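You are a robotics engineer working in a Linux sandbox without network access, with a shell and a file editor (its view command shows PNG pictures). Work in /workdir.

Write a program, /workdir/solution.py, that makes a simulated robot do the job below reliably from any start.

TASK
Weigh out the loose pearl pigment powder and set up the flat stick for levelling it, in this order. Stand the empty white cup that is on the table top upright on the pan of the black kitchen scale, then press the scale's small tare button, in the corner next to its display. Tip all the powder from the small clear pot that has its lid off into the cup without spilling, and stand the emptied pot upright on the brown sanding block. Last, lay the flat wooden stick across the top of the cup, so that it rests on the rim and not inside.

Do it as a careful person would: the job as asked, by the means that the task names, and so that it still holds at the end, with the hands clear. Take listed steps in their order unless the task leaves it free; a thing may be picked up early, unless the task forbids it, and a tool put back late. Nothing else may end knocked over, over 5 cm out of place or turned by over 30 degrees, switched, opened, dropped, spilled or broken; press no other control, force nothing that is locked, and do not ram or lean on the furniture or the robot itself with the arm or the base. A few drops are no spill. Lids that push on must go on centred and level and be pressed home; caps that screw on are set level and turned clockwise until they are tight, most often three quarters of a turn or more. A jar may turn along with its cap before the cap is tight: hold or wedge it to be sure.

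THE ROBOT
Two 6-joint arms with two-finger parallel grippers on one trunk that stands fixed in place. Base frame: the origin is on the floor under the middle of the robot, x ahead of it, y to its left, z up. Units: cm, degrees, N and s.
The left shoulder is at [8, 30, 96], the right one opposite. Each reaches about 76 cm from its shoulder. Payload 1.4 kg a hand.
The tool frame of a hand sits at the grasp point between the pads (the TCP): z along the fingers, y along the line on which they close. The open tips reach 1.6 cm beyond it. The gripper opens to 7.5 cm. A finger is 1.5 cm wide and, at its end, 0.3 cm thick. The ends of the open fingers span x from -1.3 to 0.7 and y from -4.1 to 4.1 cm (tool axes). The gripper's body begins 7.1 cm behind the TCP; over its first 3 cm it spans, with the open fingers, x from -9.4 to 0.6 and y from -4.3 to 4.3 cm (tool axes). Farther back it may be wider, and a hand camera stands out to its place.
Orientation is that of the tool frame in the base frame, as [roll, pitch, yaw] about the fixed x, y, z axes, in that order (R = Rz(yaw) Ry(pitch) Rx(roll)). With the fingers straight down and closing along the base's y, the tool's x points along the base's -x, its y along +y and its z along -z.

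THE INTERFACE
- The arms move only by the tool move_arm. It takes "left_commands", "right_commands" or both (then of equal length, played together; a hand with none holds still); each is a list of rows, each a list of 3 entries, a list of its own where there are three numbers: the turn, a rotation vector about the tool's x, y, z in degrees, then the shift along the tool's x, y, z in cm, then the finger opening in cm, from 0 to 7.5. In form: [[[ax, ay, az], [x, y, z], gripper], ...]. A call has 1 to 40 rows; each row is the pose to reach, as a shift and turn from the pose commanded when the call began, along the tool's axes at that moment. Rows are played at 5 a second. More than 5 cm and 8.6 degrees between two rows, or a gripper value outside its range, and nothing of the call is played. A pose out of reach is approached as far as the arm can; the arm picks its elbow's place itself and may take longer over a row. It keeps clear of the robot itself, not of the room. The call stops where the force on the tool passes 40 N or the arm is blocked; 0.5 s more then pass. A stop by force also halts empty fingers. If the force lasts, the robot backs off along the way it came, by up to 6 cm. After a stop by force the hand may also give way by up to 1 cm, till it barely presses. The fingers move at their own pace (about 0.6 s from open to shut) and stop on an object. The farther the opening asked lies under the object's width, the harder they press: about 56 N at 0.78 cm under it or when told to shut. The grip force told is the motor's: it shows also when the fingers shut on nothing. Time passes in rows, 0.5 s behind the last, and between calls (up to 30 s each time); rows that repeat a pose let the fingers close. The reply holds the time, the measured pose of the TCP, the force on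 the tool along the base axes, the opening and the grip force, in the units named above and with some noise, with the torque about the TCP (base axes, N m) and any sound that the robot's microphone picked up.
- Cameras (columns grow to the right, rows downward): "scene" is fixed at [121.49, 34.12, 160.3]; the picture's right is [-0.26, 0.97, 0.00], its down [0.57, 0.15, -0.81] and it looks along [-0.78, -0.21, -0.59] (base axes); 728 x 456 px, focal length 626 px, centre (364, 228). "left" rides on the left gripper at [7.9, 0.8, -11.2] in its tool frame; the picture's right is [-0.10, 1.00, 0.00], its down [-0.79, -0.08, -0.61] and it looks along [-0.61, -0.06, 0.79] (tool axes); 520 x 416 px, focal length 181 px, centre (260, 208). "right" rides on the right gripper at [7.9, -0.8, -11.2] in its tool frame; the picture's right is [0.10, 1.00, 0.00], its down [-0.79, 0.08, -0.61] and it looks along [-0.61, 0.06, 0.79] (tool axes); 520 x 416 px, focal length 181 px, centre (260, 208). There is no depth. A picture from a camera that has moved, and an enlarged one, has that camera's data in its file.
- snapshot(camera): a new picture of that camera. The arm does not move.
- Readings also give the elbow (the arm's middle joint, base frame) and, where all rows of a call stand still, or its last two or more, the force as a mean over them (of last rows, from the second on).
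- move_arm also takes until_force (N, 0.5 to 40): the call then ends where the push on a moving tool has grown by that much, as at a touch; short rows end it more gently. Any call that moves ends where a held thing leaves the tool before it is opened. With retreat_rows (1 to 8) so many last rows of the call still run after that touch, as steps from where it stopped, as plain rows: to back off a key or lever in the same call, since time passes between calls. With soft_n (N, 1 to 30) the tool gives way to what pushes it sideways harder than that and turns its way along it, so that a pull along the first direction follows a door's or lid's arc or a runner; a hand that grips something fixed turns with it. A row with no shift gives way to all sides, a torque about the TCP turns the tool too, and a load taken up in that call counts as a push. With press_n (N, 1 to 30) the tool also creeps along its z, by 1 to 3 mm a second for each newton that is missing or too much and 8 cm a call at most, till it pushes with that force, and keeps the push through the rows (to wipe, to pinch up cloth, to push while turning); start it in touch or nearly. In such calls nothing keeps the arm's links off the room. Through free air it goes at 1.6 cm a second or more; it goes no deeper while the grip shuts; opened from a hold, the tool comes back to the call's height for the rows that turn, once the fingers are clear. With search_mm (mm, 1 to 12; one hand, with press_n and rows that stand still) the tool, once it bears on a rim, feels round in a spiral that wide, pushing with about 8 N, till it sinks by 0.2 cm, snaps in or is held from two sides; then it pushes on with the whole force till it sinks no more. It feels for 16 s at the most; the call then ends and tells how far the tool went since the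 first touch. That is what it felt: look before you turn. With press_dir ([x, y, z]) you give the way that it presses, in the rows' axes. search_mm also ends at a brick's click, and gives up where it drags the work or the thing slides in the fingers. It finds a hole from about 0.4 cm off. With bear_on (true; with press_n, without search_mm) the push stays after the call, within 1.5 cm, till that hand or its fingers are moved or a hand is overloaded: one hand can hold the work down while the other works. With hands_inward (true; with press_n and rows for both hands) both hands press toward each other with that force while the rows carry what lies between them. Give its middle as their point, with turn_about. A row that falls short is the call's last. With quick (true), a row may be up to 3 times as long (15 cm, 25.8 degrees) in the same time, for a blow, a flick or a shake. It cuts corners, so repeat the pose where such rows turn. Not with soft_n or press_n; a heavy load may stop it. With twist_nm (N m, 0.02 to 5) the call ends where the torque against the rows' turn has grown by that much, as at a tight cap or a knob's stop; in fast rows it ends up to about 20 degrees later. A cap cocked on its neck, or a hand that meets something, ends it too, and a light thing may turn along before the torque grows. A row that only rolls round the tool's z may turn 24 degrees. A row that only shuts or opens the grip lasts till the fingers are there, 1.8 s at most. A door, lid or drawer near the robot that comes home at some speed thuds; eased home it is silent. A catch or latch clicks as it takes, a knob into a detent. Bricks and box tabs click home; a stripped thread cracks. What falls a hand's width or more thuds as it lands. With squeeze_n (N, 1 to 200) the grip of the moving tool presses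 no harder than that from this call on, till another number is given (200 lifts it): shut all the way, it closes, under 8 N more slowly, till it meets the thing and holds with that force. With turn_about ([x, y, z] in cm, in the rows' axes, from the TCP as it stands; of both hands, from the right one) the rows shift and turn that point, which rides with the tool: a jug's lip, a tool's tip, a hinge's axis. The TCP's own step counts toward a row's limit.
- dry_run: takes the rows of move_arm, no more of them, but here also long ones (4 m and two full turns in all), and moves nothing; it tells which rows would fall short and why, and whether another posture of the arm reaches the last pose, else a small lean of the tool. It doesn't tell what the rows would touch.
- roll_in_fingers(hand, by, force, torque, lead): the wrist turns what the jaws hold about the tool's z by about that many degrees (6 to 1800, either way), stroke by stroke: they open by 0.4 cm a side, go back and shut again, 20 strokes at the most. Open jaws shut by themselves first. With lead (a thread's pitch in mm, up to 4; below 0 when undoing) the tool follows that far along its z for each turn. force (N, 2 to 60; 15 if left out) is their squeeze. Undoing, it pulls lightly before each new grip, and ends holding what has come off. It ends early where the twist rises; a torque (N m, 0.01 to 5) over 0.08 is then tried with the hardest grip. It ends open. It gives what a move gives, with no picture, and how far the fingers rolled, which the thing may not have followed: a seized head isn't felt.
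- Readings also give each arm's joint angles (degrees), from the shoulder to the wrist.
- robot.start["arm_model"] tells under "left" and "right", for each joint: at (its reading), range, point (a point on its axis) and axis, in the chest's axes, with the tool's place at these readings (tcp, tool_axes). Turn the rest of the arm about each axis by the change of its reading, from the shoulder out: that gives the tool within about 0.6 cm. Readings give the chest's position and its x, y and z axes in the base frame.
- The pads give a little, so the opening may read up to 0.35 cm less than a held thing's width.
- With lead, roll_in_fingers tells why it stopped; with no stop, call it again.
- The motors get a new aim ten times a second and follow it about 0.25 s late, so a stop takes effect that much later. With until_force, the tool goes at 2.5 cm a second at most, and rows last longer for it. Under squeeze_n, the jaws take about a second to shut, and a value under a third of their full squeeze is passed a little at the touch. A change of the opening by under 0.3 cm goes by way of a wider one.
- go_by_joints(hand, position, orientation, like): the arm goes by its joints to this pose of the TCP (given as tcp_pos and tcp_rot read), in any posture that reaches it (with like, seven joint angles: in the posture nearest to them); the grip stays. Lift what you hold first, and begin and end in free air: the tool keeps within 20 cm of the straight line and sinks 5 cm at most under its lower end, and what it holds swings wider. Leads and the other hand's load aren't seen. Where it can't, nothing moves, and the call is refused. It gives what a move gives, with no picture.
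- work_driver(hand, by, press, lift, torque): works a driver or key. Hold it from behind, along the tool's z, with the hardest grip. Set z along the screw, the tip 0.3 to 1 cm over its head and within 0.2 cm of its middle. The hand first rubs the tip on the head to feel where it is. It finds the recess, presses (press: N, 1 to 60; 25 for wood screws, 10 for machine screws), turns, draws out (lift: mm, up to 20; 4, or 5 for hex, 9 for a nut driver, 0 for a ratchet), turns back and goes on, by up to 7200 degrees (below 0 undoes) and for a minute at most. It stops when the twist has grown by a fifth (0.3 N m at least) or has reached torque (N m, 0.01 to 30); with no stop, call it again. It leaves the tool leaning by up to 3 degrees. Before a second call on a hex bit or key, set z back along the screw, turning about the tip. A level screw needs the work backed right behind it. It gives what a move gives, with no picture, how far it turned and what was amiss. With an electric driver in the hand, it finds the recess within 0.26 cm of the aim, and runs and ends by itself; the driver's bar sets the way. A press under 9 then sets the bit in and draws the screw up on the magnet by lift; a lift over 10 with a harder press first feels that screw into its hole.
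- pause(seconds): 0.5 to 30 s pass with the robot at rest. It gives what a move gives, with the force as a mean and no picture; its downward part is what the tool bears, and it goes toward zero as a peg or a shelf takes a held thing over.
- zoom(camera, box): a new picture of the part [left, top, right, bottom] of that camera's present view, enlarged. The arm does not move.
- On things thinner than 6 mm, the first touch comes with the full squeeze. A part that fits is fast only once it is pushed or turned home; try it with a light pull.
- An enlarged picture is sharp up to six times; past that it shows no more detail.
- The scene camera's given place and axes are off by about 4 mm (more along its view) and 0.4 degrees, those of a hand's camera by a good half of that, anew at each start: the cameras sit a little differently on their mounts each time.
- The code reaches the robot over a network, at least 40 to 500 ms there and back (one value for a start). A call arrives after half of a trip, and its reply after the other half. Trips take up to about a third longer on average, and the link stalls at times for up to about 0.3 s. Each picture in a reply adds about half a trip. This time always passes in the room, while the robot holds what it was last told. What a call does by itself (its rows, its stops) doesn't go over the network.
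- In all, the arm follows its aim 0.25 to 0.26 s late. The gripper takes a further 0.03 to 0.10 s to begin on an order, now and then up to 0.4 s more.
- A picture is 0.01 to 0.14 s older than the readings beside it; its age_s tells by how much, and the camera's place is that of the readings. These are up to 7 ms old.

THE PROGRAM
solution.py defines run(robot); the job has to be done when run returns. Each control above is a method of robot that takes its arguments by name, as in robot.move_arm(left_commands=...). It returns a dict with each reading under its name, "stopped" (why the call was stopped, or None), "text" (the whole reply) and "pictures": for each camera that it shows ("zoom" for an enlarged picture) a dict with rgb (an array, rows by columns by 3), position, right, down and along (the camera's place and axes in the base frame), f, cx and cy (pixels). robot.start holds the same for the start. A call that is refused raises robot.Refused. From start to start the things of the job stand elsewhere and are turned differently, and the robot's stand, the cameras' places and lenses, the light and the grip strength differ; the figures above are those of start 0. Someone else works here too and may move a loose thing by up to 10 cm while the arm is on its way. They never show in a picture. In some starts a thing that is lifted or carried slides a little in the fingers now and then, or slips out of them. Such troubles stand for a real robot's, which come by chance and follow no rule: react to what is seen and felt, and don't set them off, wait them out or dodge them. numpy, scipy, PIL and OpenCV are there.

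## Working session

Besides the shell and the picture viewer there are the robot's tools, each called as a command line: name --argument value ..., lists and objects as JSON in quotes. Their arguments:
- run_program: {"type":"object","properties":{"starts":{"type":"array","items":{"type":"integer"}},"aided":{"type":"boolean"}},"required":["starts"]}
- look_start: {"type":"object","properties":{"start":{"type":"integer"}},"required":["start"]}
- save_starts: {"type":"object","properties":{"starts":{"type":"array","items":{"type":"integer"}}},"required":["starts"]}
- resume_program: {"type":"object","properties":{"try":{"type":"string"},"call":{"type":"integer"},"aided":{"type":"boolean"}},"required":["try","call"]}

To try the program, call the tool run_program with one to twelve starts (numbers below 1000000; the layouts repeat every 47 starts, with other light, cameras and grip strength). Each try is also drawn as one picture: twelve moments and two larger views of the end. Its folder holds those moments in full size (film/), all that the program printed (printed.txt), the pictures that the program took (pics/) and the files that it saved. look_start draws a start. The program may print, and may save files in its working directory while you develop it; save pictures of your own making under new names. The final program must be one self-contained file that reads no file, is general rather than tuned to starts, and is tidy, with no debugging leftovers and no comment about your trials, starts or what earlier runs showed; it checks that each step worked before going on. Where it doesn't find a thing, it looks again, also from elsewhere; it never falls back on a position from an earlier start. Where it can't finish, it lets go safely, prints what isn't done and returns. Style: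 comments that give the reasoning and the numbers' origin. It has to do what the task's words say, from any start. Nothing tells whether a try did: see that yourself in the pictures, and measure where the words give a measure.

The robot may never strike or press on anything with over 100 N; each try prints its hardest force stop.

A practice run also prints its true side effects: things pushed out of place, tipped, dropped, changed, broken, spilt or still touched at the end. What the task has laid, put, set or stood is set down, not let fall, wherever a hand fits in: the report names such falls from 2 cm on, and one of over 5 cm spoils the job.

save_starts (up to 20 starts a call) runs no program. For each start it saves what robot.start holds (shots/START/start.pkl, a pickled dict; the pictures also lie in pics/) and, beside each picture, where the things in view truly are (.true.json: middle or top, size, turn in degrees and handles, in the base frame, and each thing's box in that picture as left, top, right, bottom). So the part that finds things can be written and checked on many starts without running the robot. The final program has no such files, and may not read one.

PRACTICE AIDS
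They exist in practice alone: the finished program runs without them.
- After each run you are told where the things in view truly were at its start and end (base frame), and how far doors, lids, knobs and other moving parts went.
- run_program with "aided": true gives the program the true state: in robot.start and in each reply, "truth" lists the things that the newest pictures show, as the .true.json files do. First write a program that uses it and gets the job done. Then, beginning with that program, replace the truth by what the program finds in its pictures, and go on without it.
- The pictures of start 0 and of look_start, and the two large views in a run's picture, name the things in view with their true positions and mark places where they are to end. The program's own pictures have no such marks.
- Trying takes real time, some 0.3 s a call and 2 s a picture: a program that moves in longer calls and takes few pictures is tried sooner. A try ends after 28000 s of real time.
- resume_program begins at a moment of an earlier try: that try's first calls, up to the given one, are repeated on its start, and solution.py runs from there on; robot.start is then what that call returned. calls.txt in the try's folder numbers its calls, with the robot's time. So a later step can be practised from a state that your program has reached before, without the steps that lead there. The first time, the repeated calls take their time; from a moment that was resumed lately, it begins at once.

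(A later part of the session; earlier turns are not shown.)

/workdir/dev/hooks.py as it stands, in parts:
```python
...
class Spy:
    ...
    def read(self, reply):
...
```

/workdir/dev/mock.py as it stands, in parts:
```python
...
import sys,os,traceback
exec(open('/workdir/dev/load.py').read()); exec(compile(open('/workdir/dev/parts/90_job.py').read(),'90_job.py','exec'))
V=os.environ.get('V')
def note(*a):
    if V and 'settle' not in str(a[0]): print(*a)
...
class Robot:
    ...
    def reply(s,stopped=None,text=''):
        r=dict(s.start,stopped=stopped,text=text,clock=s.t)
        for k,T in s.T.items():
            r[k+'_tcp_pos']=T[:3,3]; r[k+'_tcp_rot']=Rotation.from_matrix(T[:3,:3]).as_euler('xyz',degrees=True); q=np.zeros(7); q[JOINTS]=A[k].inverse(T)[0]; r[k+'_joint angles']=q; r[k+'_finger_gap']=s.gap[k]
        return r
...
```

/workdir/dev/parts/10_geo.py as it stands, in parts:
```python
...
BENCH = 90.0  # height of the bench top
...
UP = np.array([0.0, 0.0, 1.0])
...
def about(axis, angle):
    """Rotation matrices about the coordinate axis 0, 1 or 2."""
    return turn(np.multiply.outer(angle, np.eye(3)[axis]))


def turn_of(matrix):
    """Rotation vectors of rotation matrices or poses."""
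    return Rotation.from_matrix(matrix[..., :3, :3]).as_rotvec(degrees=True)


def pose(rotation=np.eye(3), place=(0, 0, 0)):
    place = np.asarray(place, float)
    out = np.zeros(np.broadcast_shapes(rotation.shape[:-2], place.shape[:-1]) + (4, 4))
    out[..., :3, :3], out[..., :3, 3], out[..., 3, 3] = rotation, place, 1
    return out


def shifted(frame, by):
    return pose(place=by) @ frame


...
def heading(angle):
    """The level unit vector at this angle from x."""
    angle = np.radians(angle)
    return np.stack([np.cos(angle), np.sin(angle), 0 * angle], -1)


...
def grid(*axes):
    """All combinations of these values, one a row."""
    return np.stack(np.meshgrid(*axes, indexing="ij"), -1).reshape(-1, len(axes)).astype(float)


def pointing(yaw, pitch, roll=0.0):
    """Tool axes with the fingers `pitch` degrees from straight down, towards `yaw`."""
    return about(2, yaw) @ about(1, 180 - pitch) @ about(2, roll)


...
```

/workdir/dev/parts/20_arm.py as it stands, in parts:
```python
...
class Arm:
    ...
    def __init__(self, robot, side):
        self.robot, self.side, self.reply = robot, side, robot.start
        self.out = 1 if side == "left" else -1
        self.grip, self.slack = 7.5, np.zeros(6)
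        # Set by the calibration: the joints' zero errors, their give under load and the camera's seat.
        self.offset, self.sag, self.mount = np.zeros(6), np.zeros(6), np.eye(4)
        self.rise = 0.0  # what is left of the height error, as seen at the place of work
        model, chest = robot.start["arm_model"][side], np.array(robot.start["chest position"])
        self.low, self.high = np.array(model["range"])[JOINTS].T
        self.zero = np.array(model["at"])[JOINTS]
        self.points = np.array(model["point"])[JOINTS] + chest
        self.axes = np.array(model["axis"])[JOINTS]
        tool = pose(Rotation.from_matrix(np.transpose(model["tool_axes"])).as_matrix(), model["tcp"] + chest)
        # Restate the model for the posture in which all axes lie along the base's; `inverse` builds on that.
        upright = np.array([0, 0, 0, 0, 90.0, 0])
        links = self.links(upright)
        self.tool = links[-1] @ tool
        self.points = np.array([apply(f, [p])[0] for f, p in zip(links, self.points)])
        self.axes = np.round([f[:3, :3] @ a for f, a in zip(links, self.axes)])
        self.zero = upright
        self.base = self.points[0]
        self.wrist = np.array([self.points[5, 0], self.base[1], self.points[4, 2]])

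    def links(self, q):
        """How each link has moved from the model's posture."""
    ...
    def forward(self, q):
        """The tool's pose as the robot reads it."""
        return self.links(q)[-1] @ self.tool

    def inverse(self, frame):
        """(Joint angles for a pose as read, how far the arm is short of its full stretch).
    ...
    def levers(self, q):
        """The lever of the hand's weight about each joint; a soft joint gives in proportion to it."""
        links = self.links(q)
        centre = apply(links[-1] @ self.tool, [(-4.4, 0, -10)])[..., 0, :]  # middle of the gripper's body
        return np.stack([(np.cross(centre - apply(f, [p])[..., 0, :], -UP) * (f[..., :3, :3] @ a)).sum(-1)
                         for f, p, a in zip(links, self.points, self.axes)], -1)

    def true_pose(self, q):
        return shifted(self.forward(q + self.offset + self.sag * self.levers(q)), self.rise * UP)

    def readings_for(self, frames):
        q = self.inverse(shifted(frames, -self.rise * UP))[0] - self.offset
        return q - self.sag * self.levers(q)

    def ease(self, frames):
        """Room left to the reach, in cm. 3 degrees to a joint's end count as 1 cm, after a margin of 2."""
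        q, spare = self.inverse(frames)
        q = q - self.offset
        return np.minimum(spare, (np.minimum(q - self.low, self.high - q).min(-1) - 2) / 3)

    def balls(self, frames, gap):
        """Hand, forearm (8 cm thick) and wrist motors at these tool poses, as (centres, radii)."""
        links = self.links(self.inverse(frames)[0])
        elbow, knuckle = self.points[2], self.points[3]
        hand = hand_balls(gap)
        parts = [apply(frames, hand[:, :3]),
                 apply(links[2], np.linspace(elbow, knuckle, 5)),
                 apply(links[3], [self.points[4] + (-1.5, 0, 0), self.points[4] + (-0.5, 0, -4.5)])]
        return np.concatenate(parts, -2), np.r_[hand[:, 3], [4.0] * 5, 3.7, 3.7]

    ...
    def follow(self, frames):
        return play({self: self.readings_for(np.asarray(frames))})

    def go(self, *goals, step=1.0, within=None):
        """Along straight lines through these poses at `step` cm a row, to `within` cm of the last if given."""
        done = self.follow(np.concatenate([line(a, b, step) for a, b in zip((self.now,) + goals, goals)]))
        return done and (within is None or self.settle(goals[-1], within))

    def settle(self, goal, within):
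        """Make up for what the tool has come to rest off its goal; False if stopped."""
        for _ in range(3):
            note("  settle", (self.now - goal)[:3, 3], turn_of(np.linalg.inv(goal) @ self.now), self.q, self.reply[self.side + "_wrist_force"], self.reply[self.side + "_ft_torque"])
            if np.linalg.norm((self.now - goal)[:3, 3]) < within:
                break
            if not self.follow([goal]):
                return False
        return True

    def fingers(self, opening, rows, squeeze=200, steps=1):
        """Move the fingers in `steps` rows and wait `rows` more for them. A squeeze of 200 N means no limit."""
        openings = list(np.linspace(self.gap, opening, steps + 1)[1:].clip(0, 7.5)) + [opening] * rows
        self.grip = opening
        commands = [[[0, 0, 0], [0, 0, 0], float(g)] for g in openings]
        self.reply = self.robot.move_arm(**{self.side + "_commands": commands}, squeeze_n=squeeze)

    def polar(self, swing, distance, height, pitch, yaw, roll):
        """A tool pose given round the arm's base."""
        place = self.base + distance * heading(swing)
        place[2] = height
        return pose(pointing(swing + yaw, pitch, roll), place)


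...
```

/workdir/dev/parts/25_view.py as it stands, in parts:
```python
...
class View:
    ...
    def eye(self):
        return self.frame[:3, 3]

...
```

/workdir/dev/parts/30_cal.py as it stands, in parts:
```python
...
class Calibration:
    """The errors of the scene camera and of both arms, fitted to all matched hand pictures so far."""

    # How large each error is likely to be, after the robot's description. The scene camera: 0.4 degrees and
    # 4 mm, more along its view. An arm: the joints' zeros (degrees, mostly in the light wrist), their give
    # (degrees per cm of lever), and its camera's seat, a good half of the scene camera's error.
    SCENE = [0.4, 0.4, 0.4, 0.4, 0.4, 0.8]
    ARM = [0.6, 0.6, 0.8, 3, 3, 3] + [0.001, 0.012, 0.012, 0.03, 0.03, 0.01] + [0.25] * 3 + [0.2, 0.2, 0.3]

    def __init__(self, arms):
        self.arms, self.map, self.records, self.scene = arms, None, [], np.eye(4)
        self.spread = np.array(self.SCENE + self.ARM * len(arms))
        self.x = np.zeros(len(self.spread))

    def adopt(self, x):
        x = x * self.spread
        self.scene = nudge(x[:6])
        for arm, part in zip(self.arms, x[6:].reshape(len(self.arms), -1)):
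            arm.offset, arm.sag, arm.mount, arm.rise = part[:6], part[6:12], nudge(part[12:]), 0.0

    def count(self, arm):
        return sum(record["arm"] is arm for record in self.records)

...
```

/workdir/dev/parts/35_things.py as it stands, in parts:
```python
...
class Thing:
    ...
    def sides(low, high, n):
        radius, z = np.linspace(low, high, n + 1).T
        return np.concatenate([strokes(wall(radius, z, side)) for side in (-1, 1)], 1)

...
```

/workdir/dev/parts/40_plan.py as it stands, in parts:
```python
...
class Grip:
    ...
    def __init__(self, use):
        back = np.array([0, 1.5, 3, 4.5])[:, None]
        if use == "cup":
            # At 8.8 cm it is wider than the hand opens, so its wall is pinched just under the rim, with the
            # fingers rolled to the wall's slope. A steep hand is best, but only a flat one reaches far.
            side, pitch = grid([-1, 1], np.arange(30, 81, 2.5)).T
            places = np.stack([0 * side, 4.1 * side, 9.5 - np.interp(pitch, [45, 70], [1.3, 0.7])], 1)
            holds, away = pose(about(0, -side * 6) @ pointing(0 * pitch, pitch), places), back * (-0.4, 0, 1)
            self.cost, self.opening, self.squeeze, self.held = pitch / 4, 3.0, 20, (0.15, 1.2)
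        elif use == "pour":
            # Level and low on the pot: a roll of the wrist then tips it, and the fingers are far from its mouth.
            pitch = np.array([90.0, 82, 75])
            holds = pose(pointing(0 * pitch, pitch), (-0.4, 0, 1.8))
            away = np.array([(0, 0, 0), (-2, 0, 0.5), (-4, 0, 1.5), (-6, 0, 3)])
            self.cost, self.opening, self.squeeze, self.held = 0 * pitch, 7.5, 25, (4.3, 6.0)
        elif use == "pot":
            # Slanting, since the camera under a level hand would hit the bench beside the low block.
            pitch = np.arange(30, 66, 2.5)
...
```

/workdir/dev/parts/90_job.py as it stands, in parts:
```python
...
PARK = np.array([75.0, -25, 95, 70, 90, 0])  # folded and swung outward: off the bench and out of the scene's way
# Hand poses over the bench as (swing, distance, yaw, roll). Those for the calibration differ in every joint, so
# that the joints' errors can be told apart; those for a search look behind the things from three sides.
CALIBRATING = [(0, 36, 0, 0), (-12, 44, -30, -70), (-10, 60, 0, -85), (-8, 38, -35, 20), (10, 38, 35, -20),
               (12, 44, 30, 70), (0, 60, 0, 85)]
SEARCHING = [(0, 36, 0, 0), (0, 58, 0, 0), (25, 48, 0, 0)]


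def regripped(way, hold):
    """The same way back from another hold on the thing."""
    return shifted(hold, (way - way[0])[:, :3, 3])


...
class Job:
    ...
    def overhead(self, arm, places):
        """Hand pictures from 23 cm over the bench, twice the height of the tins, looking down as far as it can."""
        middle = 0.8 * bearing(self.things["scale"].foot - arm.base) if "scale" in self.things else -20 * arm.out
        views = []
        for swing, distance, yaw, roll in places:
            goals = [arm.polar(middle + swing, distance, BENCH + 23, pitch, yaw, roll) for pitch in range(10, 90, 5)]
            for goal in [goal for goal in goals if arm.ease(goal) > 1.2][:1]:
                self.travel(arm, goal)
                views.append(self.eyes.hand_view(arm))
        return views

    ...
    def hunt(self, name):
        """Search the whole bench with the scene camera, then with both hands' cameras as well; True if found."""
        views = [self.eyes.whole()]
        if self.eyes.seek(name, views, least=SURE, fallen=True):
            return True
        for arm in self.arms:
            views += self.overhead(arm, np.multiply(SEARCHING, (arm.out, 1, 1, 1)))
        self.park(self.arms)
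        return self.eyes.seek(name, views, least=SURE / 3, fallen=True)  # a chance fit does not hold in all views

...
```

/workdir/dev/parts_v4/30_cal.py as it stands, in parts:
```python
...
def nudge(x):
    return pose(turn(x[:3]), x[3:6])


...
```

```bash
cd /workdir && cp -r dev/parts dev/parts_v5 && python3 - <<'E'
def sub(p,a,b):
    p='dev/parts/'+p; s=open(p).read(); assert s.count(a)==1,(p,a,s.count(a)); open(p,'w').write(s.replace(a,b))
sub('20_arm.py','''        # Set by the calibration: the joints' zero errors, their give under load and the camera's seat.
        self.offset, self.sag, self.mount = np.zeros(6), np.zeros(6), np.eye(4)
''','''        # Set by the calibration: the joints' zero errors, their give under load, and how the arm sits on the
        # trunk and the camera on the hand.
        self.offset, self.sag, self.footing, self.mount = np.zeros(6), np.zeros(6), np.eye(4), np.eye(4)
''')
sub('20_arm.py','''        return shifted(self.forward(q + self.offset + self.sag * self.levers(q)), self.rise * UP)

    def readings_for(self, frames):
        q = self.inverse(shifted(frames, -self.rise * UP))[0] - self.offset
        return q - self.sag * self.levers(q)
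''','''        return shifted(self.footing @ self.forward(q + self.offset + self.sag * self.levers(q)), self.rise * UP)

    def true_angles(self, frames):
        """As `inverse`, for true poses."""
        return self.inverse(np.linalg.inv(self.footing) @ shifted(frames, -self.rise * UP))

    def readings_for(self, frames):
        q = self.true_angles(frames)[0] - self.offset
        return q - self.sag * self.levers(q)
''')
sub('20_arm.py','''        q, spare = self.inverse(frames)
        q = q - self.offset
''','''        q, spare = self.true_angles(frames)
        q = q - self.offset
''')
sub('20_arm.py','''        links = self.links(self.inverse(frames)[0])
        elbow''','''        links = self.footing @ self.links(self.true_angles(frames)[0])
        elbow''')
s=open('dev/parts/20_arm.py').read()
a=s.index('    def settle('); b=s.index('    def fingers(')
s=s[:a]+'''    def settle(self, goal, within):
        """Make up for what the tool has come to rest off its goal; False if stopped.

        Each try adds to the command. Friction swallows under 2 cm in all, so a hand that lags by more is
        bearing on something, and is relieved.
        """
        lags = [(goal - self.now)[:3, 3]]
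        while len(lags) <= 3 and np.linalg.norm(lags[-1]) > within:
            note("  settle", -lags[-1], turn_of(np.linalg.inv(goal) @ self.now), self.q, self.reply[self.side + "_wrist_force"])
            if not self.follow([goal]):
                return False
            lags.append((goal - self.now)[:3, 3])
        note("  settled", -lags[-1], "RELIEVED" * bool(np.linalg.norm(sum(lags)) >= 2))
        return np.linalg.norm(sum(lags)) < 2 or self.go(shifted(self.now, -sum(lags[1:])))

'''+s[b:]
open('dev/parts/20_arm.py','w').write(s)
sub('30_cal.py','''    # How large each error is likely to be, after the robot's description. The scene camera: 0.4 degrees and
    # 4 mm, more along its view. An arm: the joints' zeros (degrees, mostly in the light wrist), their give
    # (degrees per cm of lever), and its camera's seat, a good half of the scene camera's error.
    SCENE = [0.4, 0.4, 0.4, 0.4, 0.4, 0.8]
    ARM = [0.6, 0.6, 0.8, 3, 3, 3] + [0.001, 0.012, 0.012, 0.03, 0.03, 0.01] + [0.25] * 3 + [0.2, 0.2, 0.3]
''','''    # How large each error is likely to be, after the robot's description.
    SCENE = [0.4, 0.4, 0.4, 0.4, 0.4, 0.8]  # 0.4 degrees and 4 mm, more along its view
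    ARM = [0.4, 0.6, 0.5, 2.5, 1.5, 2.5,  # the joints' zeros, in degrees; mostly in the light wrist
           0.001, 0.008, 0.01, 0.04, 0.1, 0.01,  # their give, in degrees per cm of lever
           0.5, 0.3, 0.01, 1.0, 0.3, 0.2,  # the footing: forward, it offsets 2.5 degrees of wrist over 24 cm
           0.2, 0.2, 0.2, 0.15, 0.15, 0.3]  # the camera's seat: half of the scene camera's error
''')
sub('30_cal.py','''            arm.offset, arm.sag, arm.mount, arm.rise = part[:6], part[6:12], nudge(part[12:]), 0.0
''','''            arm.offset, arm.sag, arm.mount, arm.rise = part[:6], part[6:12], nudge(part[18:]), 0.0
            arm.footing = pose(place=arm.base) @ nudge(part[12:18]) @ pose(place=-arm.base)
''')
sub('40_plan.py','''            # fingers rolled to the wall's slope. A steep hand is best, but only a flat one reaches far.
            side, pitch = grid([-1, 1], np.arange(30, 81, 2.5)).T
            places = np.stack([0 * side, 4.1 * side, 9.5 - np.interp(pitch, [45, 70], [1.3, 0.7])], 1)
            holds, away = pose(about(0, -side * 6) @ pointing(0 * pitch, pitch), places), back * (-0.4, 0, 1)
            self.cost, self.opening, self.squeeze, self.held = pitch / 4, 3.0, 20, (0.15, 1.2)
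''','''            # fingers rolled to the wall's slope. A steep hand is best, but only a flat one reaches far. The
            # fingertip's square corner dips in just so far that the rim cuts it in a chord of 4.2 cm, centred
            # on the pinch: a longer one would catch on the curve of the rim and tilt the cup.
            side, pitch = grid([-1, 1], np.arange(30, 81, 2.5)).T
            axes = about(0, -side * 6) @ pointing(0 * pitch, pitch)
            corner = np.outer(side, (0, 3.95, 0)) + 9.5 * UP - 2.1 * heading(2 * pitch)[:, [0, 2, 1]]
            holds, away = pose(axes, corner - axes @ (0.7, 0, 1.6)), back * (-0.4, 0, 1)
            self.cost, self.opening, self.squeeze, self.held = pitch / 4, 3.0, 20, (0.1, 1.8)
''')
sub('90_job.py','''# Hand poses over the bench as (swing, distance, yaw, roll). Those for the calibration differ in every joint, so
# that the joints' errors can be told apart; those for a search look behind the things from three sides.
CALIBRATING = [(0, 36, 0, 0), (-12, 44, -30, -70), (-10, 60, 0, -85), (-8, 38, -35, 20), (10, 38, 35, -20),
               (12, 44, 30, 70), (0, 60, 0, 85)]
SEARCHING = [(0, 36, 0, 0), (0, 58, 0, 0), (25, 48, 0, 0)]
''','''# Hand poses over the bench as (swing, distance, least pitch, yaw, roll). Those for the calibration differ in
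# every joint, so that the joints' errors can be told apart, and two are as flat as the hand is at work; those for
# a search look behind the things from three sides.
CALIBRATING = [(0, 36, 10, 0, 0), (-12, 44, 10, -30, -70), (-10, 60, 10, 0, -85), (-10, 64, 75, 0, -90),
               (-8, 38, 10, -35, 20), (10, 38, 10, 35, -20), (12, 44, 10, 30, 70), (0, 60, 10, 0, 85),
               (0, 58, 75, 0, 90)]
SEARCHING = [(0, 36, 10, 0, 0), (0, 58, 10, 0, 0), (25, 48, 10, 0, 0)]
''')
sub('90_job.py','''        for swing, distance, yaw, roll in places:
            goals = [arm.polar(middle + swing, distance, BENCH + 23, pitch, yaw, roll) for pitch in range(10, 90, 5)]
''','''        for swing, distance, least, yaw, roll in places:
            goals = [arm.polar(middle + swing, distance, BENCH + 23, pitch, yaw, roll) for pitch in range(least, 90, 5)]
''')
sub('90_job.py','np.multiply(SEARCHING, (arm.out, 1, 1, 1))','[(arm.out * swing, *rest) for swing, *rest in SEARCHING]')
E
grep -n "inverse(" dev/parts/*.py; sed -n 1,60p dev/mock.py
```

```text
dev/parts/20_arm.py:70:    def inverse(self, frame):
dev/parts/20_arm.py:103:        return self.inverse(np.linalg.inv(self.footing) @ shifted(frames, -self.rise * UP))
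dev/parts/20_arm.py:136:        fine = self.inverse(pose(rotation, self.reply[self.side + "_tcp_pos"]))[0]
dev/parts/42_pour.py:47:    joints = arm.inverse(poses)[0].reshape(len(tilts), -1, 6)
# kinematic mock with true-state perception: tests the flow only.  usage: mock.py start [event]
import sys,os,traceback
exec(open('/workdir/dev/load.py').read()); exec(compile(open('/workdir/dev/parts/90_job.py').read(),'90_job.py','exec'))
V=os.environ.get('V')
def note(*a):
    if V and 'settle' not in str(a[0]): print(*a)
s=int(sys.argv[1]); event=sys.argv[2] if len(sys.argv)>2 else ''
arms,W=world(s); W['tin 1']=W.pop('tinL'); W['tin 2']=W.pop('tinR'); A={a.side:a for a in arms}
class Refused(Exception): pass
class Robot:
    Refused=Refused
    start=arms[0].robot.start; t=0; pics=0; calls=0; held=None; done=False; low=9
    T={a.side:a.now for a in arms}; gap={'left':7.5,'right':7.5}
    def reply(s,stopped=None,text=''):
        r=dict(s.start,stopped=stopped,text=text,clock=s.t)
        for k,T in s.T.items():
            r[k+'_tcp_pos']=T[:3,3]; r[k+'_tcp_rot']=Rotation.from_matrix(T[:3,:3]).as_euler('xyz',degrees=True); q=np.zeros(7); q[JOINTS]=A[k].inverse(T)[0]; r[k+'_joint angles']=q; r[k+'_finger_gap']=s.gap[k]
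        return r
    def drop(s):
        t=W[s.held[0]]; z=max([BENCH]+[o.top[2] for n,o in W.items() if o is not t and o.top[2]<t.foot[2]+.8 and o.distance(t.foot*(1,1,0)+(o.top[2]-.05)*UP)<0])
        print('  release',s.held[0],t.foot,'fall %.1f'%(t.foot[2]-z)); W[s.held[0]]=Thing(t.kind,pose(about(2,t.yaw),(*t.foot[:2],z))); s.held=None
    def move_arm(s,left_commands=None,right_commands=None,**o):
        s.calls+=1; text=''
        for k,C in (('left',left_commands),('right',right_commands)):
            if not C: continue
            assert len(C)<=40; T0=s.T[k]; s.t+=(len(C)*.2+.7)/(2 if left_commands and right_commands else 1)
            for r,p,g in C:
                T=T0@pose(turn(r),p); d=np.linalg.inv(s.T[k])@T; assert np.linalg.norm(d[:3,3])<=5 and np.linalg.norm(turn_of(d))<=8.6
                if A[k].ease(T)<-.7: print('  out of reach',k,A[k].ease(T),T[:3,3])
                s.T[k]=T
                if s.held and s.held[1]==k:
                    W[s.held[0]]=Thing(s.held[0],T@s.held[2])
                    if g>s.gap[k]+.2: s.drop(); s.gap[k]=g
                    elif event=='slip'+s.held[0] and not s.done and np.linalg.norm(T[:3,3]-s.held[3])>float(sys.argv[3]): s.done=True; s.drop(); s.gap[k]=0; return s.reply('left the tool','left the tool')
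                else:
                    if g==0 and s.gap[k]>0:
                        for n,w in (('cup',.5),('pot',5.3),('stick',0.02)):
                            if W[n].distance(T[:3,3])<.6: s.held=(n,k,np.linalg.inv(T)@W[n].frame,T[:3,3]); g=w
                    s.gap[k]=g
                if event.startswith('move') and not s.done and s.calls>20 and np.linalg.norm(T[:3,3]-W[event[4:]].top)<20:
                    s.done=True; W[event[4:]]=Thing(event[4:],shifted(W[event[4:]].frame,np.array(eval(sys.argv[3]))))
                if np.linalg.norm(apply(T,[(.2,0,1.6)])[0]-W['scale'].at(BUTTON))<.5: text='heard: click'
                if s.calls>2:
                    c=clearance(*A[k].balls(T,s.gap[k]),[t for n,t in W.items() if t.distance(T[:3,3])>2.5 and not(s.held and s.held[0]==n)]); s.low=min(s.low,c)
        return s.reply(text=text)
    def zoom(s,camera,box): s.pics+=1; assert min(box)>=0; return {'pictures':{'zoom':s.start['pictures']['scene']}}
    def snapshot(s,camera): s.pics+=1; return {'pictures':{camera:s.start['pictures'][camera]}}
def search(kind,centre,radius,views,others,front,lying=False):
    if lying: return None
    return next(iter([Thing(kind,t.frame,.5) for n,t in W.items() if t.kind==kind and np.linalg.norm(t.foot[:2]-centre[:2])<radius and not any(o.kind==kind and np.linalg.norm(o.foot-t.foot)<2 for o in others)]),None)
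def refine(kind,frame,views,spread): return Thing(kind,W[kind].frame,.5 if np.linalg.norm(W[kind].foot-frame[:3,3])<1 else -1).turned_like(Thing(kind,frame))
def search_held(kind,frame,tool,views): return Thing(kind,pose(frame[:3,:3],W[kind].foot),.5 if np.linalg.norm(W[kind].foot-frame[:3,3])<4 else -1)
def likeness(kind,frames,views,coarse=0,colours=True): return np.array([.5 if np.linalg.norm(W[kind].foot-frames[0][:3,3])<1 else -.2]),np.ones(1)
Calibration.add=lambda *a:True; Calibration.count=lambda *a:5; Calibration.solve=lambda *a:0
class BenchMap:
    front=30
    def __init__(s,v): pass
View.cover=lambda *a:0
R=Robot(); run(R); print(s,event,'t %.0f calls %d pics %d least %.1f'%(R.t,R.calls,R.pics,R.low),cup_on_pan(W['cup'],W['scale']),pot_on(W['pot'],W['block']),stick_on_rim(W['stick'],W['cup']))
```

```bash
cd /workdir && python3 - <<'E'
def sub(p,a,b):
    p='dev/parts/'+p; s=open(p).read(); assert s.count(a)==1,(p,a,s.count(a)); open(p,'w').write(s.replace(a,b))
s=open('dev/parts/90_job.py').read()
a=s.index('# Hand poses over the bench'); b=s.index('def regripped')
s=s[:a]+'''# Hand poses as (swing, distance, height over the bench, least pitch, yaw, roll), twice as high as the tins. Those
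# for the calibration differ in every joint, so that the joints' errors can be told apart, and two are as flat as
# the hand is at work. Those for a search look behind the things from three sides.
CALIBRATING = [(0, 36, 23, 10, 0, 0), (-12, 44, 23, 10, -30, -70), (-10, 60, 23, 10, 0, -85), (-10, 64, 26, 75, 0, -90),
               (-8, 38, 23, 10, -35, 20), (10, 38, 23, 10, 35, -20), (12, 44, 23, 10, 30, 70), (0, 60, 23, 10, 0, 85),
               (0, 58, 26, 75, 0, 90)]
SEARCHING = [(0, 36, 23, 10, 0, 0), (0, 58, 23, 10, 0, 0), (25, 48, 23, 10, 0, 0)]


'''+s[b:]
open('dev/parts/90_job.py','w').write(s)
sub('90_job.py','''        for swing, distance, least, yaw, roll in places:
            goals = [arm.polar(middle + swing, distance, BENCH + 23, pitch, yaw, roll) for pitch in range(least, 90, 5)]
''','''        for swing, distance, height, least, yaw, roll in places:
            goals = [arm.polar(middle + swing, distance, BENCH + height, pitch, yaw, roll)
                     for pitch in range(least, 90, 5)]
''')
sub('90_job.py','''"""Hand pictures from 23 cm over the bench, twice the height of the tins, looking down as far as it can."""''','''"""Hand pictures from these places, each with the hand pointing down as far as it may and can."""''')
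E
sh dev/build.sh; (OMP_NUM_THREADS=1 V=1 python3 dev/mock.py 46 | grep -v "^seek\|^look\|^far" | cut -c1-150 | head -40) & (OMP_NUM_THREADS=1 python3 dev/t20.py 025_start89 025_start83 025_start90 2>&1 | sed 's/.*mount.*//' | grep . > /tmp/a.txt); wait; cat /tmp/a.txt
```

```text
route left [ 0.   10.55] [21.03 10.59]
route left [0.   9.83] [10.49 10.41]
route left [0.   9.35] [10.16 10.01]
route left [ 0.   10.04] [10.   11.53]
route left [0.   8.67] [12.17 11.9 ]
route left [0.   9.91] [12.26 10.04]
route left [0.   7.35] [9.81 7.44]
route left [0.   6.27] [7.15 9.25]
route left [0.  9.2] [9.26 9.2 ]
route left [0.  9.5] [ 9.5  21.16]
route right [ 0.   10.49] [21.03 11.09]
route right [0.   4.96] [11.09  4.96]
route right [0.  4.9] [4.83 5.86]
route right [0.   5.69] [5.62 8.53]
route right [0.   4.37] [8.58 9.24]
route right [0.   9.87] [ 9.54 16.23]
route right [ 0.   11.43] [16.24 11.43]
route right [0.   6.59] [10.88  6.59]
route right [0.  5.9] [6.55 5.9 ]
route right [0.   5.52] [ 6.12 21.16]
plan 32.374152560874585 left of 3
route left [0.   3.64] [21.05  3.71]
gap 0.5
in hand cup [72.68 -0.25 91.83] [ 0. -0. -0.] [-0.  0. -0.] 0.5
left behind False
release False 0
in hand cup [ 52.61 -12.42  94.19] [ 0. -0. -0.] [-0. -0. -0.] 0.5
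release False 0
  release cup [ 52.75 -12.67  93.14] fall 1.3
plan 1.0 right of 2
route left [0.   3.55] [ 5.39 21.16]
route right [0.   3.74] [21.27  4.18]
pressed [-0.18  0.07 -0.5 ] True
plan -91.45960345802645 right of 4
route right [0.   1.36] [0.42 3.43]
gap 5.3
in hand pot [ 53.61 -28.48 104.51] [ 0.  0. -0.] [ 0. -0.  0.] 0.5
left behind False
in hand pot [ 51.86 -15.81 104.68] [0. 0. 0.] [-0. -0. -0.] 0.5
tipped 170 [ 0.    0.01 -0.  ] True
025_start89 cam [ -0.23  67.14 196.87] n 14
 scene true [-0.07  0.04 -0.52 -0.42  0.48  0.32]  est [-0.2   0.12 -0.37 -0.3   0.17 -0.05]
  world err [[-0.2, -0.1], [-0.4, -0.2], [-0.1, -0.2], [-0.2, -0.2]]
025_start83 cam [116.58 -29.55 150.57] n 13
 scene true [-0.18 -0.21  0.44 -0.12 -0.11 -0.99]  est [-0.08 -0.35  0.31  0.11 -0.1  -0.88]
  world err [[-0.4, 0.2], [-0.1, 0.1], [-0.2, 0.2], [-0.2, 0.1]]
025_start90 cam [ 43.37  67.87 177.98] n 13
 scene true [0.23 0.11 0.61 0.03 0.32 0.16]  est [-0.02  0.29  0.27 -0.13  0.04 -0.01]
  world err [[-0.3, 0.2], [-0.1, 0.4], [-0.3, 0.4], [-0.2, 0.4]]
```

run_program --starts '[89,93,88,84,48,70,71,74,91]' --aided true

```text
start 89: the program ran to its end; ended at 248 s after 117 calls; force stops 0; side effects: none; picture: runs/029_start89/film.png
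truly, at the start (base frame, cm): mixing cup middle [74.6, 9.6, 94.7], turned -27.0 degrees; kitchen scale pan top [57.8, 2.8, 91.8], turned -90.0 degrees; kitchen scale tare button middle [47.4, -2.7, 91.9], slid to -0.0 (shut 0.0, open 0.2); pearl pigment pot middle [59.0, -15.9, 104.0], turned -86.0 degrees; sanding block middle [49.1, -30.4, 91.5], turned 131.0 degrees; stir stick middle [53.0, 27.8, 101.9], turned -105.0 degrees; lid middle [47.0, -14.2, 90.5], turned -90.0 degrees; gloss paint tin middle [53.0, 27.8, 95.9], turned -90.0 degrees; mixing drawer middle [61.5, -36.8, 76.5], slid to 0.0 (shut 0.0, open 38.0); gloss paint tin middle [60.0, -14.2, 95.9], turned -90.0 degrees; glove drawer middle [61.4, 14.5, 76.5], slid to 0.0 (shut 0.0, open 38.0); kitchen scale middle [56.0, 2.8, 90.9], turned -90.0 degrees
truly, at the end (base frame, cm): mixing cup middle [75.1, 7.5, 94.7], turned -46.0 degrees; kitchen scale pan top [57.8, 2.8, 91.8], turned -90.0 degrees; kitchen scale tare button middle [47.4, -2.7, 91.9], slid to -0.0 (shut 0.0, open 0.2); pearl pigment pot middle [59.0, -15.9, 104.0], turned -86.0 degrees; sanding block middle [49.1, -30.4, 91.5], turned 131.0 degrees; stir stick middle [53.0, 27.8, 101.9], turned -105.0 degrees
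truly, parts that move: kitchen scale tare button slides from 0 (shut) to 2 (open) mm: -0 at the start, -0 to -0 on the way, -0 at the end; mixing drawer slides from 0 (shut) to 380 (open) mm: 0 at the start, 0 to 0 on the way, 0 at the end; glove drawer slides from 0 (shut) to 380 (open) mm: 0 at the start, 0 to 0 on the way, 0 at the end
Stopped: no arm can both take the cup and bring it where it is to go. Not done: standing the cup on the scale, pressing tare, tipping the powder into the cup, standing the pot on the block, laying the stick across the cup, the last check.

start 93: the program ran to its end; ended at 388 s after 168 calls; force stops 0; side effects: none; picture: runs/029_start93/film.png
truly, at the start (base frame, cm): mixing cup middle [72.8, -0.3, 94.7], turned -131.0 degrees; kitchen scale pan top [52.8, -12.5, 91.8], turned -90.0 degrees; kitchen scale tare button middle [42.4, -18.0, 91.9], slid to -0.0 (shut 0.0, open 0.2); pearl pigment pot middle [53.8, -28.4, 104.0], turned 116.0 degrees; sanding block middle [43.8, -50.6, 91.5], turned -50.0 degrees; stir stick middle [48.0, 12.5, 101.9], turned -105.0 degrees; lid middle [42.0, -29.5, 90.5], turned -90.0 degrees; gloss paint tin middle [55.0, -29.5, 95.9], turned -90.0 degrees; gloss paint tin middle [48.0, 12.5, 95.9], turned -90.0 degrees; kitchen scale middle [51.0, -12.5, 90.9], turned -90.0 degrees; glove drawer middle [56.4, -5.5, 76.5], slid to 0.0 (shut 0.0, open 38.0); clamp drawer middle [56.5, 55.2, 76.5], slid to 0.0 (shut 0.0, open 38.0); mixing drawer middle [56.5, -56.8, 76.5], slid to 0.0 (shut 0.0, open 38.0)
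truly, at the end (base frame, cm): mixing cup middle [52.8, -12.3, 96.5], turned -134.0 degrees; kitchen scale pan top [52.8, -12.5, 91.8], turned -90.0 degrees; kitchen scale tare button middle [42.4, -18.0, 91.9], slid to -0.0 (shut 0.0, open 0.2); pearl pigment pot middle [43.7, -50.6, 95.2], turned 128.0 degrees; sanding block middle [43.8, -50.6, 91.5], turned -50.0 degrees; stir stick middle [52.9, -12.4, 101.4], turned -105.0 degrees
truly, parts that move: kitchen scale tare button slides from 0 (shut) to 2 (open) mm: -0 at the start, -0 to 2 on the way, -0 at the end; glove drawer slides from 0 (shut) to 380 (open) mm: 0 at the start, 0 to 0 on the way, 0 at the end; clamp drawer slides from 0 (shut) to 380 (open) mm: 0 at the start, 0 to 0 on the way, 0 at the end; mixing drawer slides from 0 (shut) to 380 (open) mm: 0 at the start, 0 to 0 on the way, 0 at the end; tape tail turns from -8 (shut) to 120 (open) degrees: 0 at the start, 0 to 0 on the way, 0 at the end; heat gun fan turns from 0 (shut) to 360 (open) degrees: 0 at the start, 0 to 0 on the way, 0 at the end
Done: the powder is in the tared cup, the pot is on the block and the stick lies across the rim.

start 88: the program ran to its end; ended at 432 s after 167 calls; force stops 0; side effects: none; picture: runs/029_start88/film.png
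truly, at the start (base frame, cm): mixing cup middle [74.8, 4.6, 94.7], turned -25.0 degrees; kitchen scale pan top [57.8, -4.4, 91.8], turned -90.0 degrees; kitchen scale tare button middle [47.4, -9.9, 91.9], slid to -0.0 (shut 0.0, open 0.2); pearl pigment pot middle [61.1, -21.7, 104.0], turned 8.0 degrees; sanding block middle [49.3, -39.2, 91.5], turned 94.0 degrees; stir stick middle [53.0, 20.6, 101.9], turned -105.0 degrees; lid middle [47.0, -21.4, 90.5], turned -90.0 degrees; gloss paint tin middle [53.0, 20.6, 95.9], turned -90.0 degrees; gloss paint tin middle [60.0, -21.4, 95.9], turned -90.0 degrees; glove drawer middle [61.4, -15.5, 76.5], slid to 0.0 (shut 0.0, open 38.0); kitchen scale middle [56.0, -4.4, 90.9], turned -90.0 degrees; clamp drawer middle [61.5, 45.2, 76.5], slid to 0.0 (shut 0.0, open 38.0)
truly, at the end (base frame, cm): mixing cup middle [57.8, -4.8, 96.5], turned -50.0 degrees; kitchen scale pan top [57.8, -4.4, 91.8], turned -90.0 degrees; kitchen scale tare button middle [47.4, -9.9, 91.9], slid to -0.0 (shut 0.0, open 0.2); pearl pigment pot middle [49.3, -39.3, 95.2], turned -44.0 degrees; sanding block middle [49.3, -39.2, 91.5], turned 94.0 degrees; stir stick middle [57.8, -5.7, 101.4], turned -115.0 degrees
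truly, parts that move: kitchen scale tare button slides from 0 (shut) to 2 (open) mm: -0 at the start, -0 to 2 on the way, -0 at the end; glove drawer slides from 0 (shut) to 380 (open) mm: 0 at the start, 0 to 0 on the way, 0 at the end; clamp drawer slides from 0 (shut) to 380 (open) mm: 0 at the start, 0 to 0 on the way, 0 at the end; mixing drawer slides from 0 (shut) to 380 (open) mm: 0 at the start, 0 to 0 on the way, 0 at the end; cam clamp lever turns from 0 (shut) to 90 (open) degrees: 0 at the start, 0 to 0 on the way, 0 at the end
Done: the powder is in the tared cup, the pot is on the block and the stick lies across the rim.

start 84: the program ran to its end; ended at 186 s after 64 calls; force stops 0; side effects: none; picture: runs/029_start84/film.png
truly, at the start (base frame, cm): mixing cup middle [76.6, 12.6, 94.7], turned -4.0 degrees; kitchen scale pan top [57.8, 2.2, 91.8], turned -90.0 degrees; kitchen scale tare button middle [47.4, -3.3, 91.9], slid to -0.0 (shut 0.0, open 0.2); pearl pigment pot middle [57.9, -13.7, 104.0], turned 4.0 degrees; sanding block middle [61.9, -31.8, 91.5], turned 125.0 degrees; stir stick middle [53.0, 27.2, 101.9], turned -105.0 degrees; lid middle [47.0, -14.8, 90.5], turned -90.0 degrees; gloss paint tin middle [53.0, 27.2, 95.9], turned -90.0 degrees; gloss paint tin middle [60.0, -14.8, 95.9], turned -90.0 degrees; glove drawer middle [61.4, -15.5, 76.5], slid to 0.0 (shut 0.0, open 38.0); clamp drawer middle [61.5, 45.2, 76.5], slid to 0.0 (shut 0.0, open 38.0); kitchen scale middle [56.0, 2.2, 90.9], turned -90.0 degrees
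truly, at the end (base frame, cm): mixing cup middle [76.6, 12.6, 94.7], turned -4.0 degrees; kitchen scale pan top [57.8, 2.2, 91.8], turned -90.0 degrees; kitchen scale tare button middle [47.4, -3.3, 91.9], slid to -0.0 (shut 0.0, open 0.2); pearl pigment pot middle [57.9, -13.7, 104.0], turned 4.0 degrees; sanding block middle [61.9, -31.8, 91.5], turned 125.0 degrees; stir stick middle [53.0, 27.2, 101.9], turned -105.0 degrees
truly, parts that move: kitchen scale tare button slides from 0 (shut) to 2 (open) mm: -0 at the start, -0 to -0 on the way, -0 at the end; glove drawer slides from 0 (shut) to 380 (open) mm: 0 at the start, 0 to 0 on the way, 0 at the end; clamp drawer slides from 0 (shut) to 380 (open) mm: 0 at the start, 0 to 0 on the way, 0 at the end
Stopped: the stick is nowhere to be seen. Not done: finding the things, standing the cup on the scale, pressing tare, tipping the powder into the cup, standing the pot on the block, laying the stick across the cup, the last check.

start 48: the program ran to its end; ended at 382 s after 127 calls; force stops 0; side effects: none; picture: runs/029_start48/film.png
truly, at the start (base frame, cm): mixing cup middle [72.7, 1.8, 94.7], turned -8.0 degrees; kitchen scale pan top [52.8, -12.2, 91.8], turned -90.0 degrees; kitchen scale tare button middle [42.4, -17.7, 91.9], slid to -0.0 (shut 0.0, open 0.2); pearl pigment pot middle [56.2, -28.6, 104.0], turned 143.0 degrees; sanding block middle [51.2, -42.4, 91.5], turned -138.0 degrees; stir stick middle [48.0, 12.8, 101.9], turned -105.0 degrees; lid middle [42.0, -29.2, 90.5], turned -90.0 degrees; gloss paint tin middle [55.0, -29.2, 95.9], turned -90.0 degrees; gloss paint tin middle [48.0, 12.8, 95.9], turned -90.0 degrees; kitchen scale middle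 [51.0, -12.2, 90.9], turned -90.0 degrees; glove drawer middle [56.4, -10.5, 76.5], slid to 0.0 (shut 0.0, open 38.0); clamp drawer middle [56.5, 50.2, 76.5], slid to 0.0 (shut 0.0, open 38.0); mixing drawer middle [56.5, -61.8, 76.5], slid to 0.0 (shut 0.0, open 38.0)
truly, at the end (base frame, cm): mixing cup middle [53.3, -12.7, 96.5], turned 69.0 degrees; kitchen scale tare button middle [42.4, -17.7, 91.9], slid to -0.0 (shut 0.0, open 0.2); pearl pigment pot middle [56.1, -28.8, 104.0], turned -178.0 degrees; sanding block middle [51.2, -42.4, 91.5], turned -138.0 degrees; stir stick middle [48.0, 12.8, 101.9], turned -105.0 degrees; lid middle [42.0, -29.2, 90.5], turned -90.0 degrees
truly, parts that move: kitchen scale tare button slides from 0 (shut) to 2 (open) mm: -0 at the start, -0 to 2 on the way, -0 at the end; glove drawer slides from 0 (shut) to 380 (open) mm: 0 at the start, 0 to 0 on the way, 0 at the end; clamp drawer slides from 0 (shut) to 380 (open) mm: 0 at the start, 0 to 0 on the way, 0 at the end; mixing drawer slides from 0 (shut) to 380 (open) mm: 0 at the start, 0 to 0 on the way, 0 at the end
Stopped: no arm can both take the pot and bring it where it is to go. Not done: standing the pot on the block, laying the stick across the cup, the last check.

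start 70: the program ran to its end; ended at 190 s after 69 calls; force stops 0; side effects: none; picture: runs/029_start70/film.png
truly, at the start (base frame, cm): mixing cup middle [77.0, 16.9, 94.7], turned -96.0 degrees; kitchen scale pan top [57.8, 4.7, 91.8], turned -90.0 degrees; kitchen scale tare button middle [47.4, -0.8, 91.9], slid to -0.0 (shut 0.0, open 0.2); pearl pigment pot middle [61.5, -12.0, 104.0], turned -97.0 degrees; sanding block middle [62.1, -26.9, 91.5], turned 110.0 degrees; stir stick middle [53.0, 29.7, 101.9], turned -105.0 degrees; gloss paint tin middle [53.0, 29.7, 95.9], turned -90.0 degrees; lid middle [47.0, -12.3, 90.5], turned -90.0 degrees; gloss paint tin middle [60.0, -12.3, 95.9], turned -90.0 degrees; kitchen scale middle [56.0, 4.7, 90.9], turned -90.0 degrees; mixing drawer middle [61.5, -46.8, 76.5], slid to 0.0 (shut 0.0, open 38.0); glove drawer middle [61.4, 4.5, 76.5], slid to 0.0 (shut 0.0, open 38.0)
truly, at the end (base frame, cm): mixing cup middle [77.1, 16.9, 94.7], turned -79.0 degrees; kitchen scale pan top [57.8, 4.7, 91.8], turned -90.0 degrees; kitchen scale tare button middle [47.4, -0.8, 91.9], slid to -0.0 (shut 0.0, open 0.2); pearl pigment pot middle [61.5, -12.0, 104.0], turned -97.0 degrees; sanding block middle [62.1, -26.9, 91.5], turned 110.0 degrees; stir stick middle [53.0, 29.7, 101.9], turned -105.0 degrees
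truly, parts that move: kitchen scale tare button slides from 0 (shut) to 2 (open) mm: -0 at the start, -0 to -0 on the way, -0 at the end; mixing drawer slides from 0 (shut) to 380 (open) mm: 0 at the start, 0 to 0 on the way, 0 at the end; glove drawer slides from 0 (shut) to 380 (open) mm: 0 at the start, 0 to 0 on the way, 0 at the end
Stopped: no arm can both take the cup and bring it where it is to go. Not done: standing the cup on the scale, pressing tare, tipping the powder into the cup, standing the pot on the block, laying the stick across the cup, the last check.

start 71: the program ran to its end; ended at 514 s after 205 calls; force stops 0; side effects: none; picture: runs/029_start71/film.png
truly, at the start (base frame, cm): mixing cup middle [69.9, -2.0, 94.7], turned -24.0 degrees; kitchen scale pan top [52.8, -6.6, 91.8], turned -90.0 degrees; kitchen scale tare button middle [42.4, -12.1, 91.9], slid to -0.0 (shut 0.0, open 0.2); pearl pigment pot middle [55.4, -22.9, 104.0], turned 116.0 degrees; sanding block middle [45.3, -47.0, 91.5], turned -85.0 degrees; stir stick middle [48.0, 18.4, 101.9], turned -105.0 degrees; lid middle [42.0, -23.6, 90.5], turned -90.0 degrees; gloss paint tin middle [48.0, 18.4, 95.9], turned -90.0 degrees; gloss paint tin middle [55.0, -23.6, 95.9], turned -90.0 degrees; kitchen scale middle [51.0, -6.6, 90.9], turned -90.0 degrees; mixing drawer middle [56.5, -51.8, 76.5], slid to 0.0 (shut 0.0, open 38.0); glove drawer middle [56.4, -0.5, 76.5], slid to 0.0 (shut 0.0, open 38.0); clamp drawer middle [56.5, 60.2, 76.5], slid to 0.0 (shut 0.0, open 38.0)
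truly, at the end (base frame, cm): mixing cup middle [52.4, -6.4, 96.5], turned -35.0 degrees; kitchen scale pan top [52.8, -6.6, 91.8], turned -90.0 degrees; kitchen scale tare button middle [42.4, -12.1, 91.9], slid to -0.0 (shut 0.0, open 0.2); pearl pigment pot middle [45.9, -47.1, 95.2], turned 122.0 degrees; sanding block middle [45.3, -47.0, 91.5], turned -85.0 degrees; stir stick middle [52.7, -6.8, 101.4], turned -105.0 degrees
truly, parts that move: kitchen scale tare button slides from 0 (shut) to 2 (open) mm: -0 at the start, -0 to 0.6 on the way, -0 at the end; mixing drawer slides from 0 (shut) to 380 (open) mm: 0 at the start, 0 to 0 on the way, 0 at the end; glove drawer slides from 0 (shut) to 380 (open) mm: 0 at the start, 0 to 0 on the way, 0 at the end; clamp drawer slides from 0 (shut) to 380 (open) mm: 0 at the start, 0 to 0 on the way, 0 at the end; heat gun fan turns from 0 (shut) to 360 (open) degrees: 0 at the start, 0 to 0 on the way, 0 at the end
Done: the powder is in the tared cup, the pot is on the block and the stick lies across the rim.

start 74: the program ran to its end; ended at 289 s after 113 calls; force stops 0; side effects: none; picture: runs/029_start74/film.png
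truly, at the start (base frame, cm): mixing cup middle [73.3, 8.2, 94.7], turned 26.0 degrees; kitchen scale pan top [52.8, -5.4, 91.8], turned -90.0 degrees; kitchen scale tare button middle [42.4, -10.9, 91.9], slid to -0.0 (shut 0.0, open 0.2); pearl pigment pot middle [53.2, -23.1, 104.0], turned -20.0 degrees; sanding block middle [50.1, -47.1, 91.5], turned 81.0 degrees; stir stick middle [48.0, 19.6, 101.9], turned -105.0 degrees; lid middle [42.0, -22.4, 90.5], turned -90.0 degrees; gloss paint tin middle [48.0, 19.6, 95.9], turned -90.0 degrees; gloss paint tin middle [55.0, -22.4, 95.9], turned -90.0 degrees; mixing drawer middle [56.5, -41.8, 76.5], slid to 0.0 (shut 0.0, open 38.0); kitchen scale middle [51.0, -5.4, 90.9], turned -90.0 degrees; glove drawer middle [56.4, 9.5, 76.5], slid to 0.0 (shut 0.0, open 38.0)
truly, at the end (base frame, cm): mixing cup middle [52.6, -5.6, 96.5], turned 21.0 degrees; kitchen scale pan top [52.8, -5.4, 91.8], turned -90.0 degrees; pearl pigment pot middle [53.5, -22.9, 104.0], turned 17.0 degrees; sanding block middle [50.1, -47.1, 91.5], turned 81.0 degrees; stir stick middle [48.0, 19.6, 101.9], turned -105.0 degrees; lid middle [42.0, -22.4, 90.5], turned -90.0 degrees
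truly, parts that move: kitchen scale tare button slides from 0 (shut) to 2 (open) mm: -0 at the start, -0 to 2 on the way, -0 at the end; mixing drawer slides from 0 (shut) to 380 (open) mm: 0 at the start, 0 to 0 on the way, 0 at the end; glove drawer slides from 0 (shut) to 380 (open) mm: 0 at the start, 0 to 0 on the way, 0 at the end
Stopped: no arm can both take the pot and bring it where it is to go. Not done: standing the pot on the block, laying the stick across the cup, the last check.

start 91: the program ran to its end; ended at 410 s after 170 calls; force stops 0; side effects: none; picture: runs/029_start91/film.png
truly, at the start (base frame, cm): mixing cup middle [66.0, 28.0, 94.7], turned -90.0 degrees; kitchen scale pan top [57.8, 12.0, 91.8], turned -90.0 degrees; kitchen scale tare button middle [47.4, 6.5, 91.9], slid to -0.0 (shut 0.0, open 0.2); pearl pigment pot middle [61.5, -5.7, 104.0], turned -109.0 degrees; sanding block middle [54.5, -23.4, 91.5], turned 158.0 degrees; stir stick middle [53.0, 37.0, 101.9], turned -105.0 degrees; gloss paint tin middle [53.0, 37.0, 95.9], turned -90.0 degrees; lid middle [47.0, -5.0, 90.5], turned -90.0 degrees; kitchen scale middle [56.0, 12.0, 90.9], turned -90.0 degrees; gloss paint tin middle [60.0, -5.0, 95.9], turned -90.0 degrees; glove drawer middle [61.4, -5.5, 76.5], slid to 0.0 (shut 0.0, open 38.0); clamp drawer middle [61.5, 55.2, 76.5], slid to 0.0 (shut 0.0, open 38.0); mixing drawer middle [61.5, -56.8, 76.5], slid to 0.0 (shut 0.0, open 38.0)
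truly, at the end (base frame, cm): mixing cup middle [57.6, 11.8, 96.5], turned -92.0 degrees; kitchen scale pan top [57.8, 12.0, 91.8], turned -90.0 degrees; kitchen scale tare button middle [47.4, 6.5, 91.9], slid to -0.0 (shut 0.0, open 0.2); pearl pigment pot middle [54.3, -23.3, 95.2], turned -157.0 degrees; sanding block middle [54.5, -23.4, 91.5], turned 158.0 degrees; stir stick middle [57.3, 11.7, 101.4], turned -105.0 degrees
truly, parts that move: kitchen scale tare button slides from 0 (shut) to 2 (open) mm: -0 at the start, -0 to 1.8 on the way, -0 at the end; glove drawer slides from 0 (shut) to 380 (open) mm: 0 at the start, 0 to 0 on the way, 0 at the end; clamp drawer slides from 0 (shut) to 380 (open) mm: 0 at the start, 0 to 0 on the way, 0 at the end; mixing drawer slides from 0 (shut) to 380 (open) mm: 0 at the start, 0 to 0 on the way, 0 at the end
Done: the powder is in the tared cup, the pot is on the block and the stick lies across the rim.
```

save_starts --starts '[93,88,84,70,71,74,91]'

```text
shots/93: start.pkl, pics/000_scene.true.json, pics/000_right.true.json, pics/000_left.true.json
shots/88: start.pkl, pics/000_scene.true.json, pics/000_right.true.json, pics/000_left.true.json
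shots/84: start.pkl, pics/000_scene.true.json, pics/000_right.true.json, pics/000_left.true.json
shots/70: start.pkl, pics/000_scene.true.json, pics/000_right.true.json, pics/000_left.true.json
shots/71: start.pkl, pics/000_scene.true.json, pics/000_right.true.json, pics/000_left.true.json
shots/74: start.pkl, pics/000_scene.true.json, pics/000_right.true.json, pics/000_left.true.json
shots/91: start.pkl, pics/000_scene.true.json, pics/000_right.true.json, pics/000_left.true.json
```

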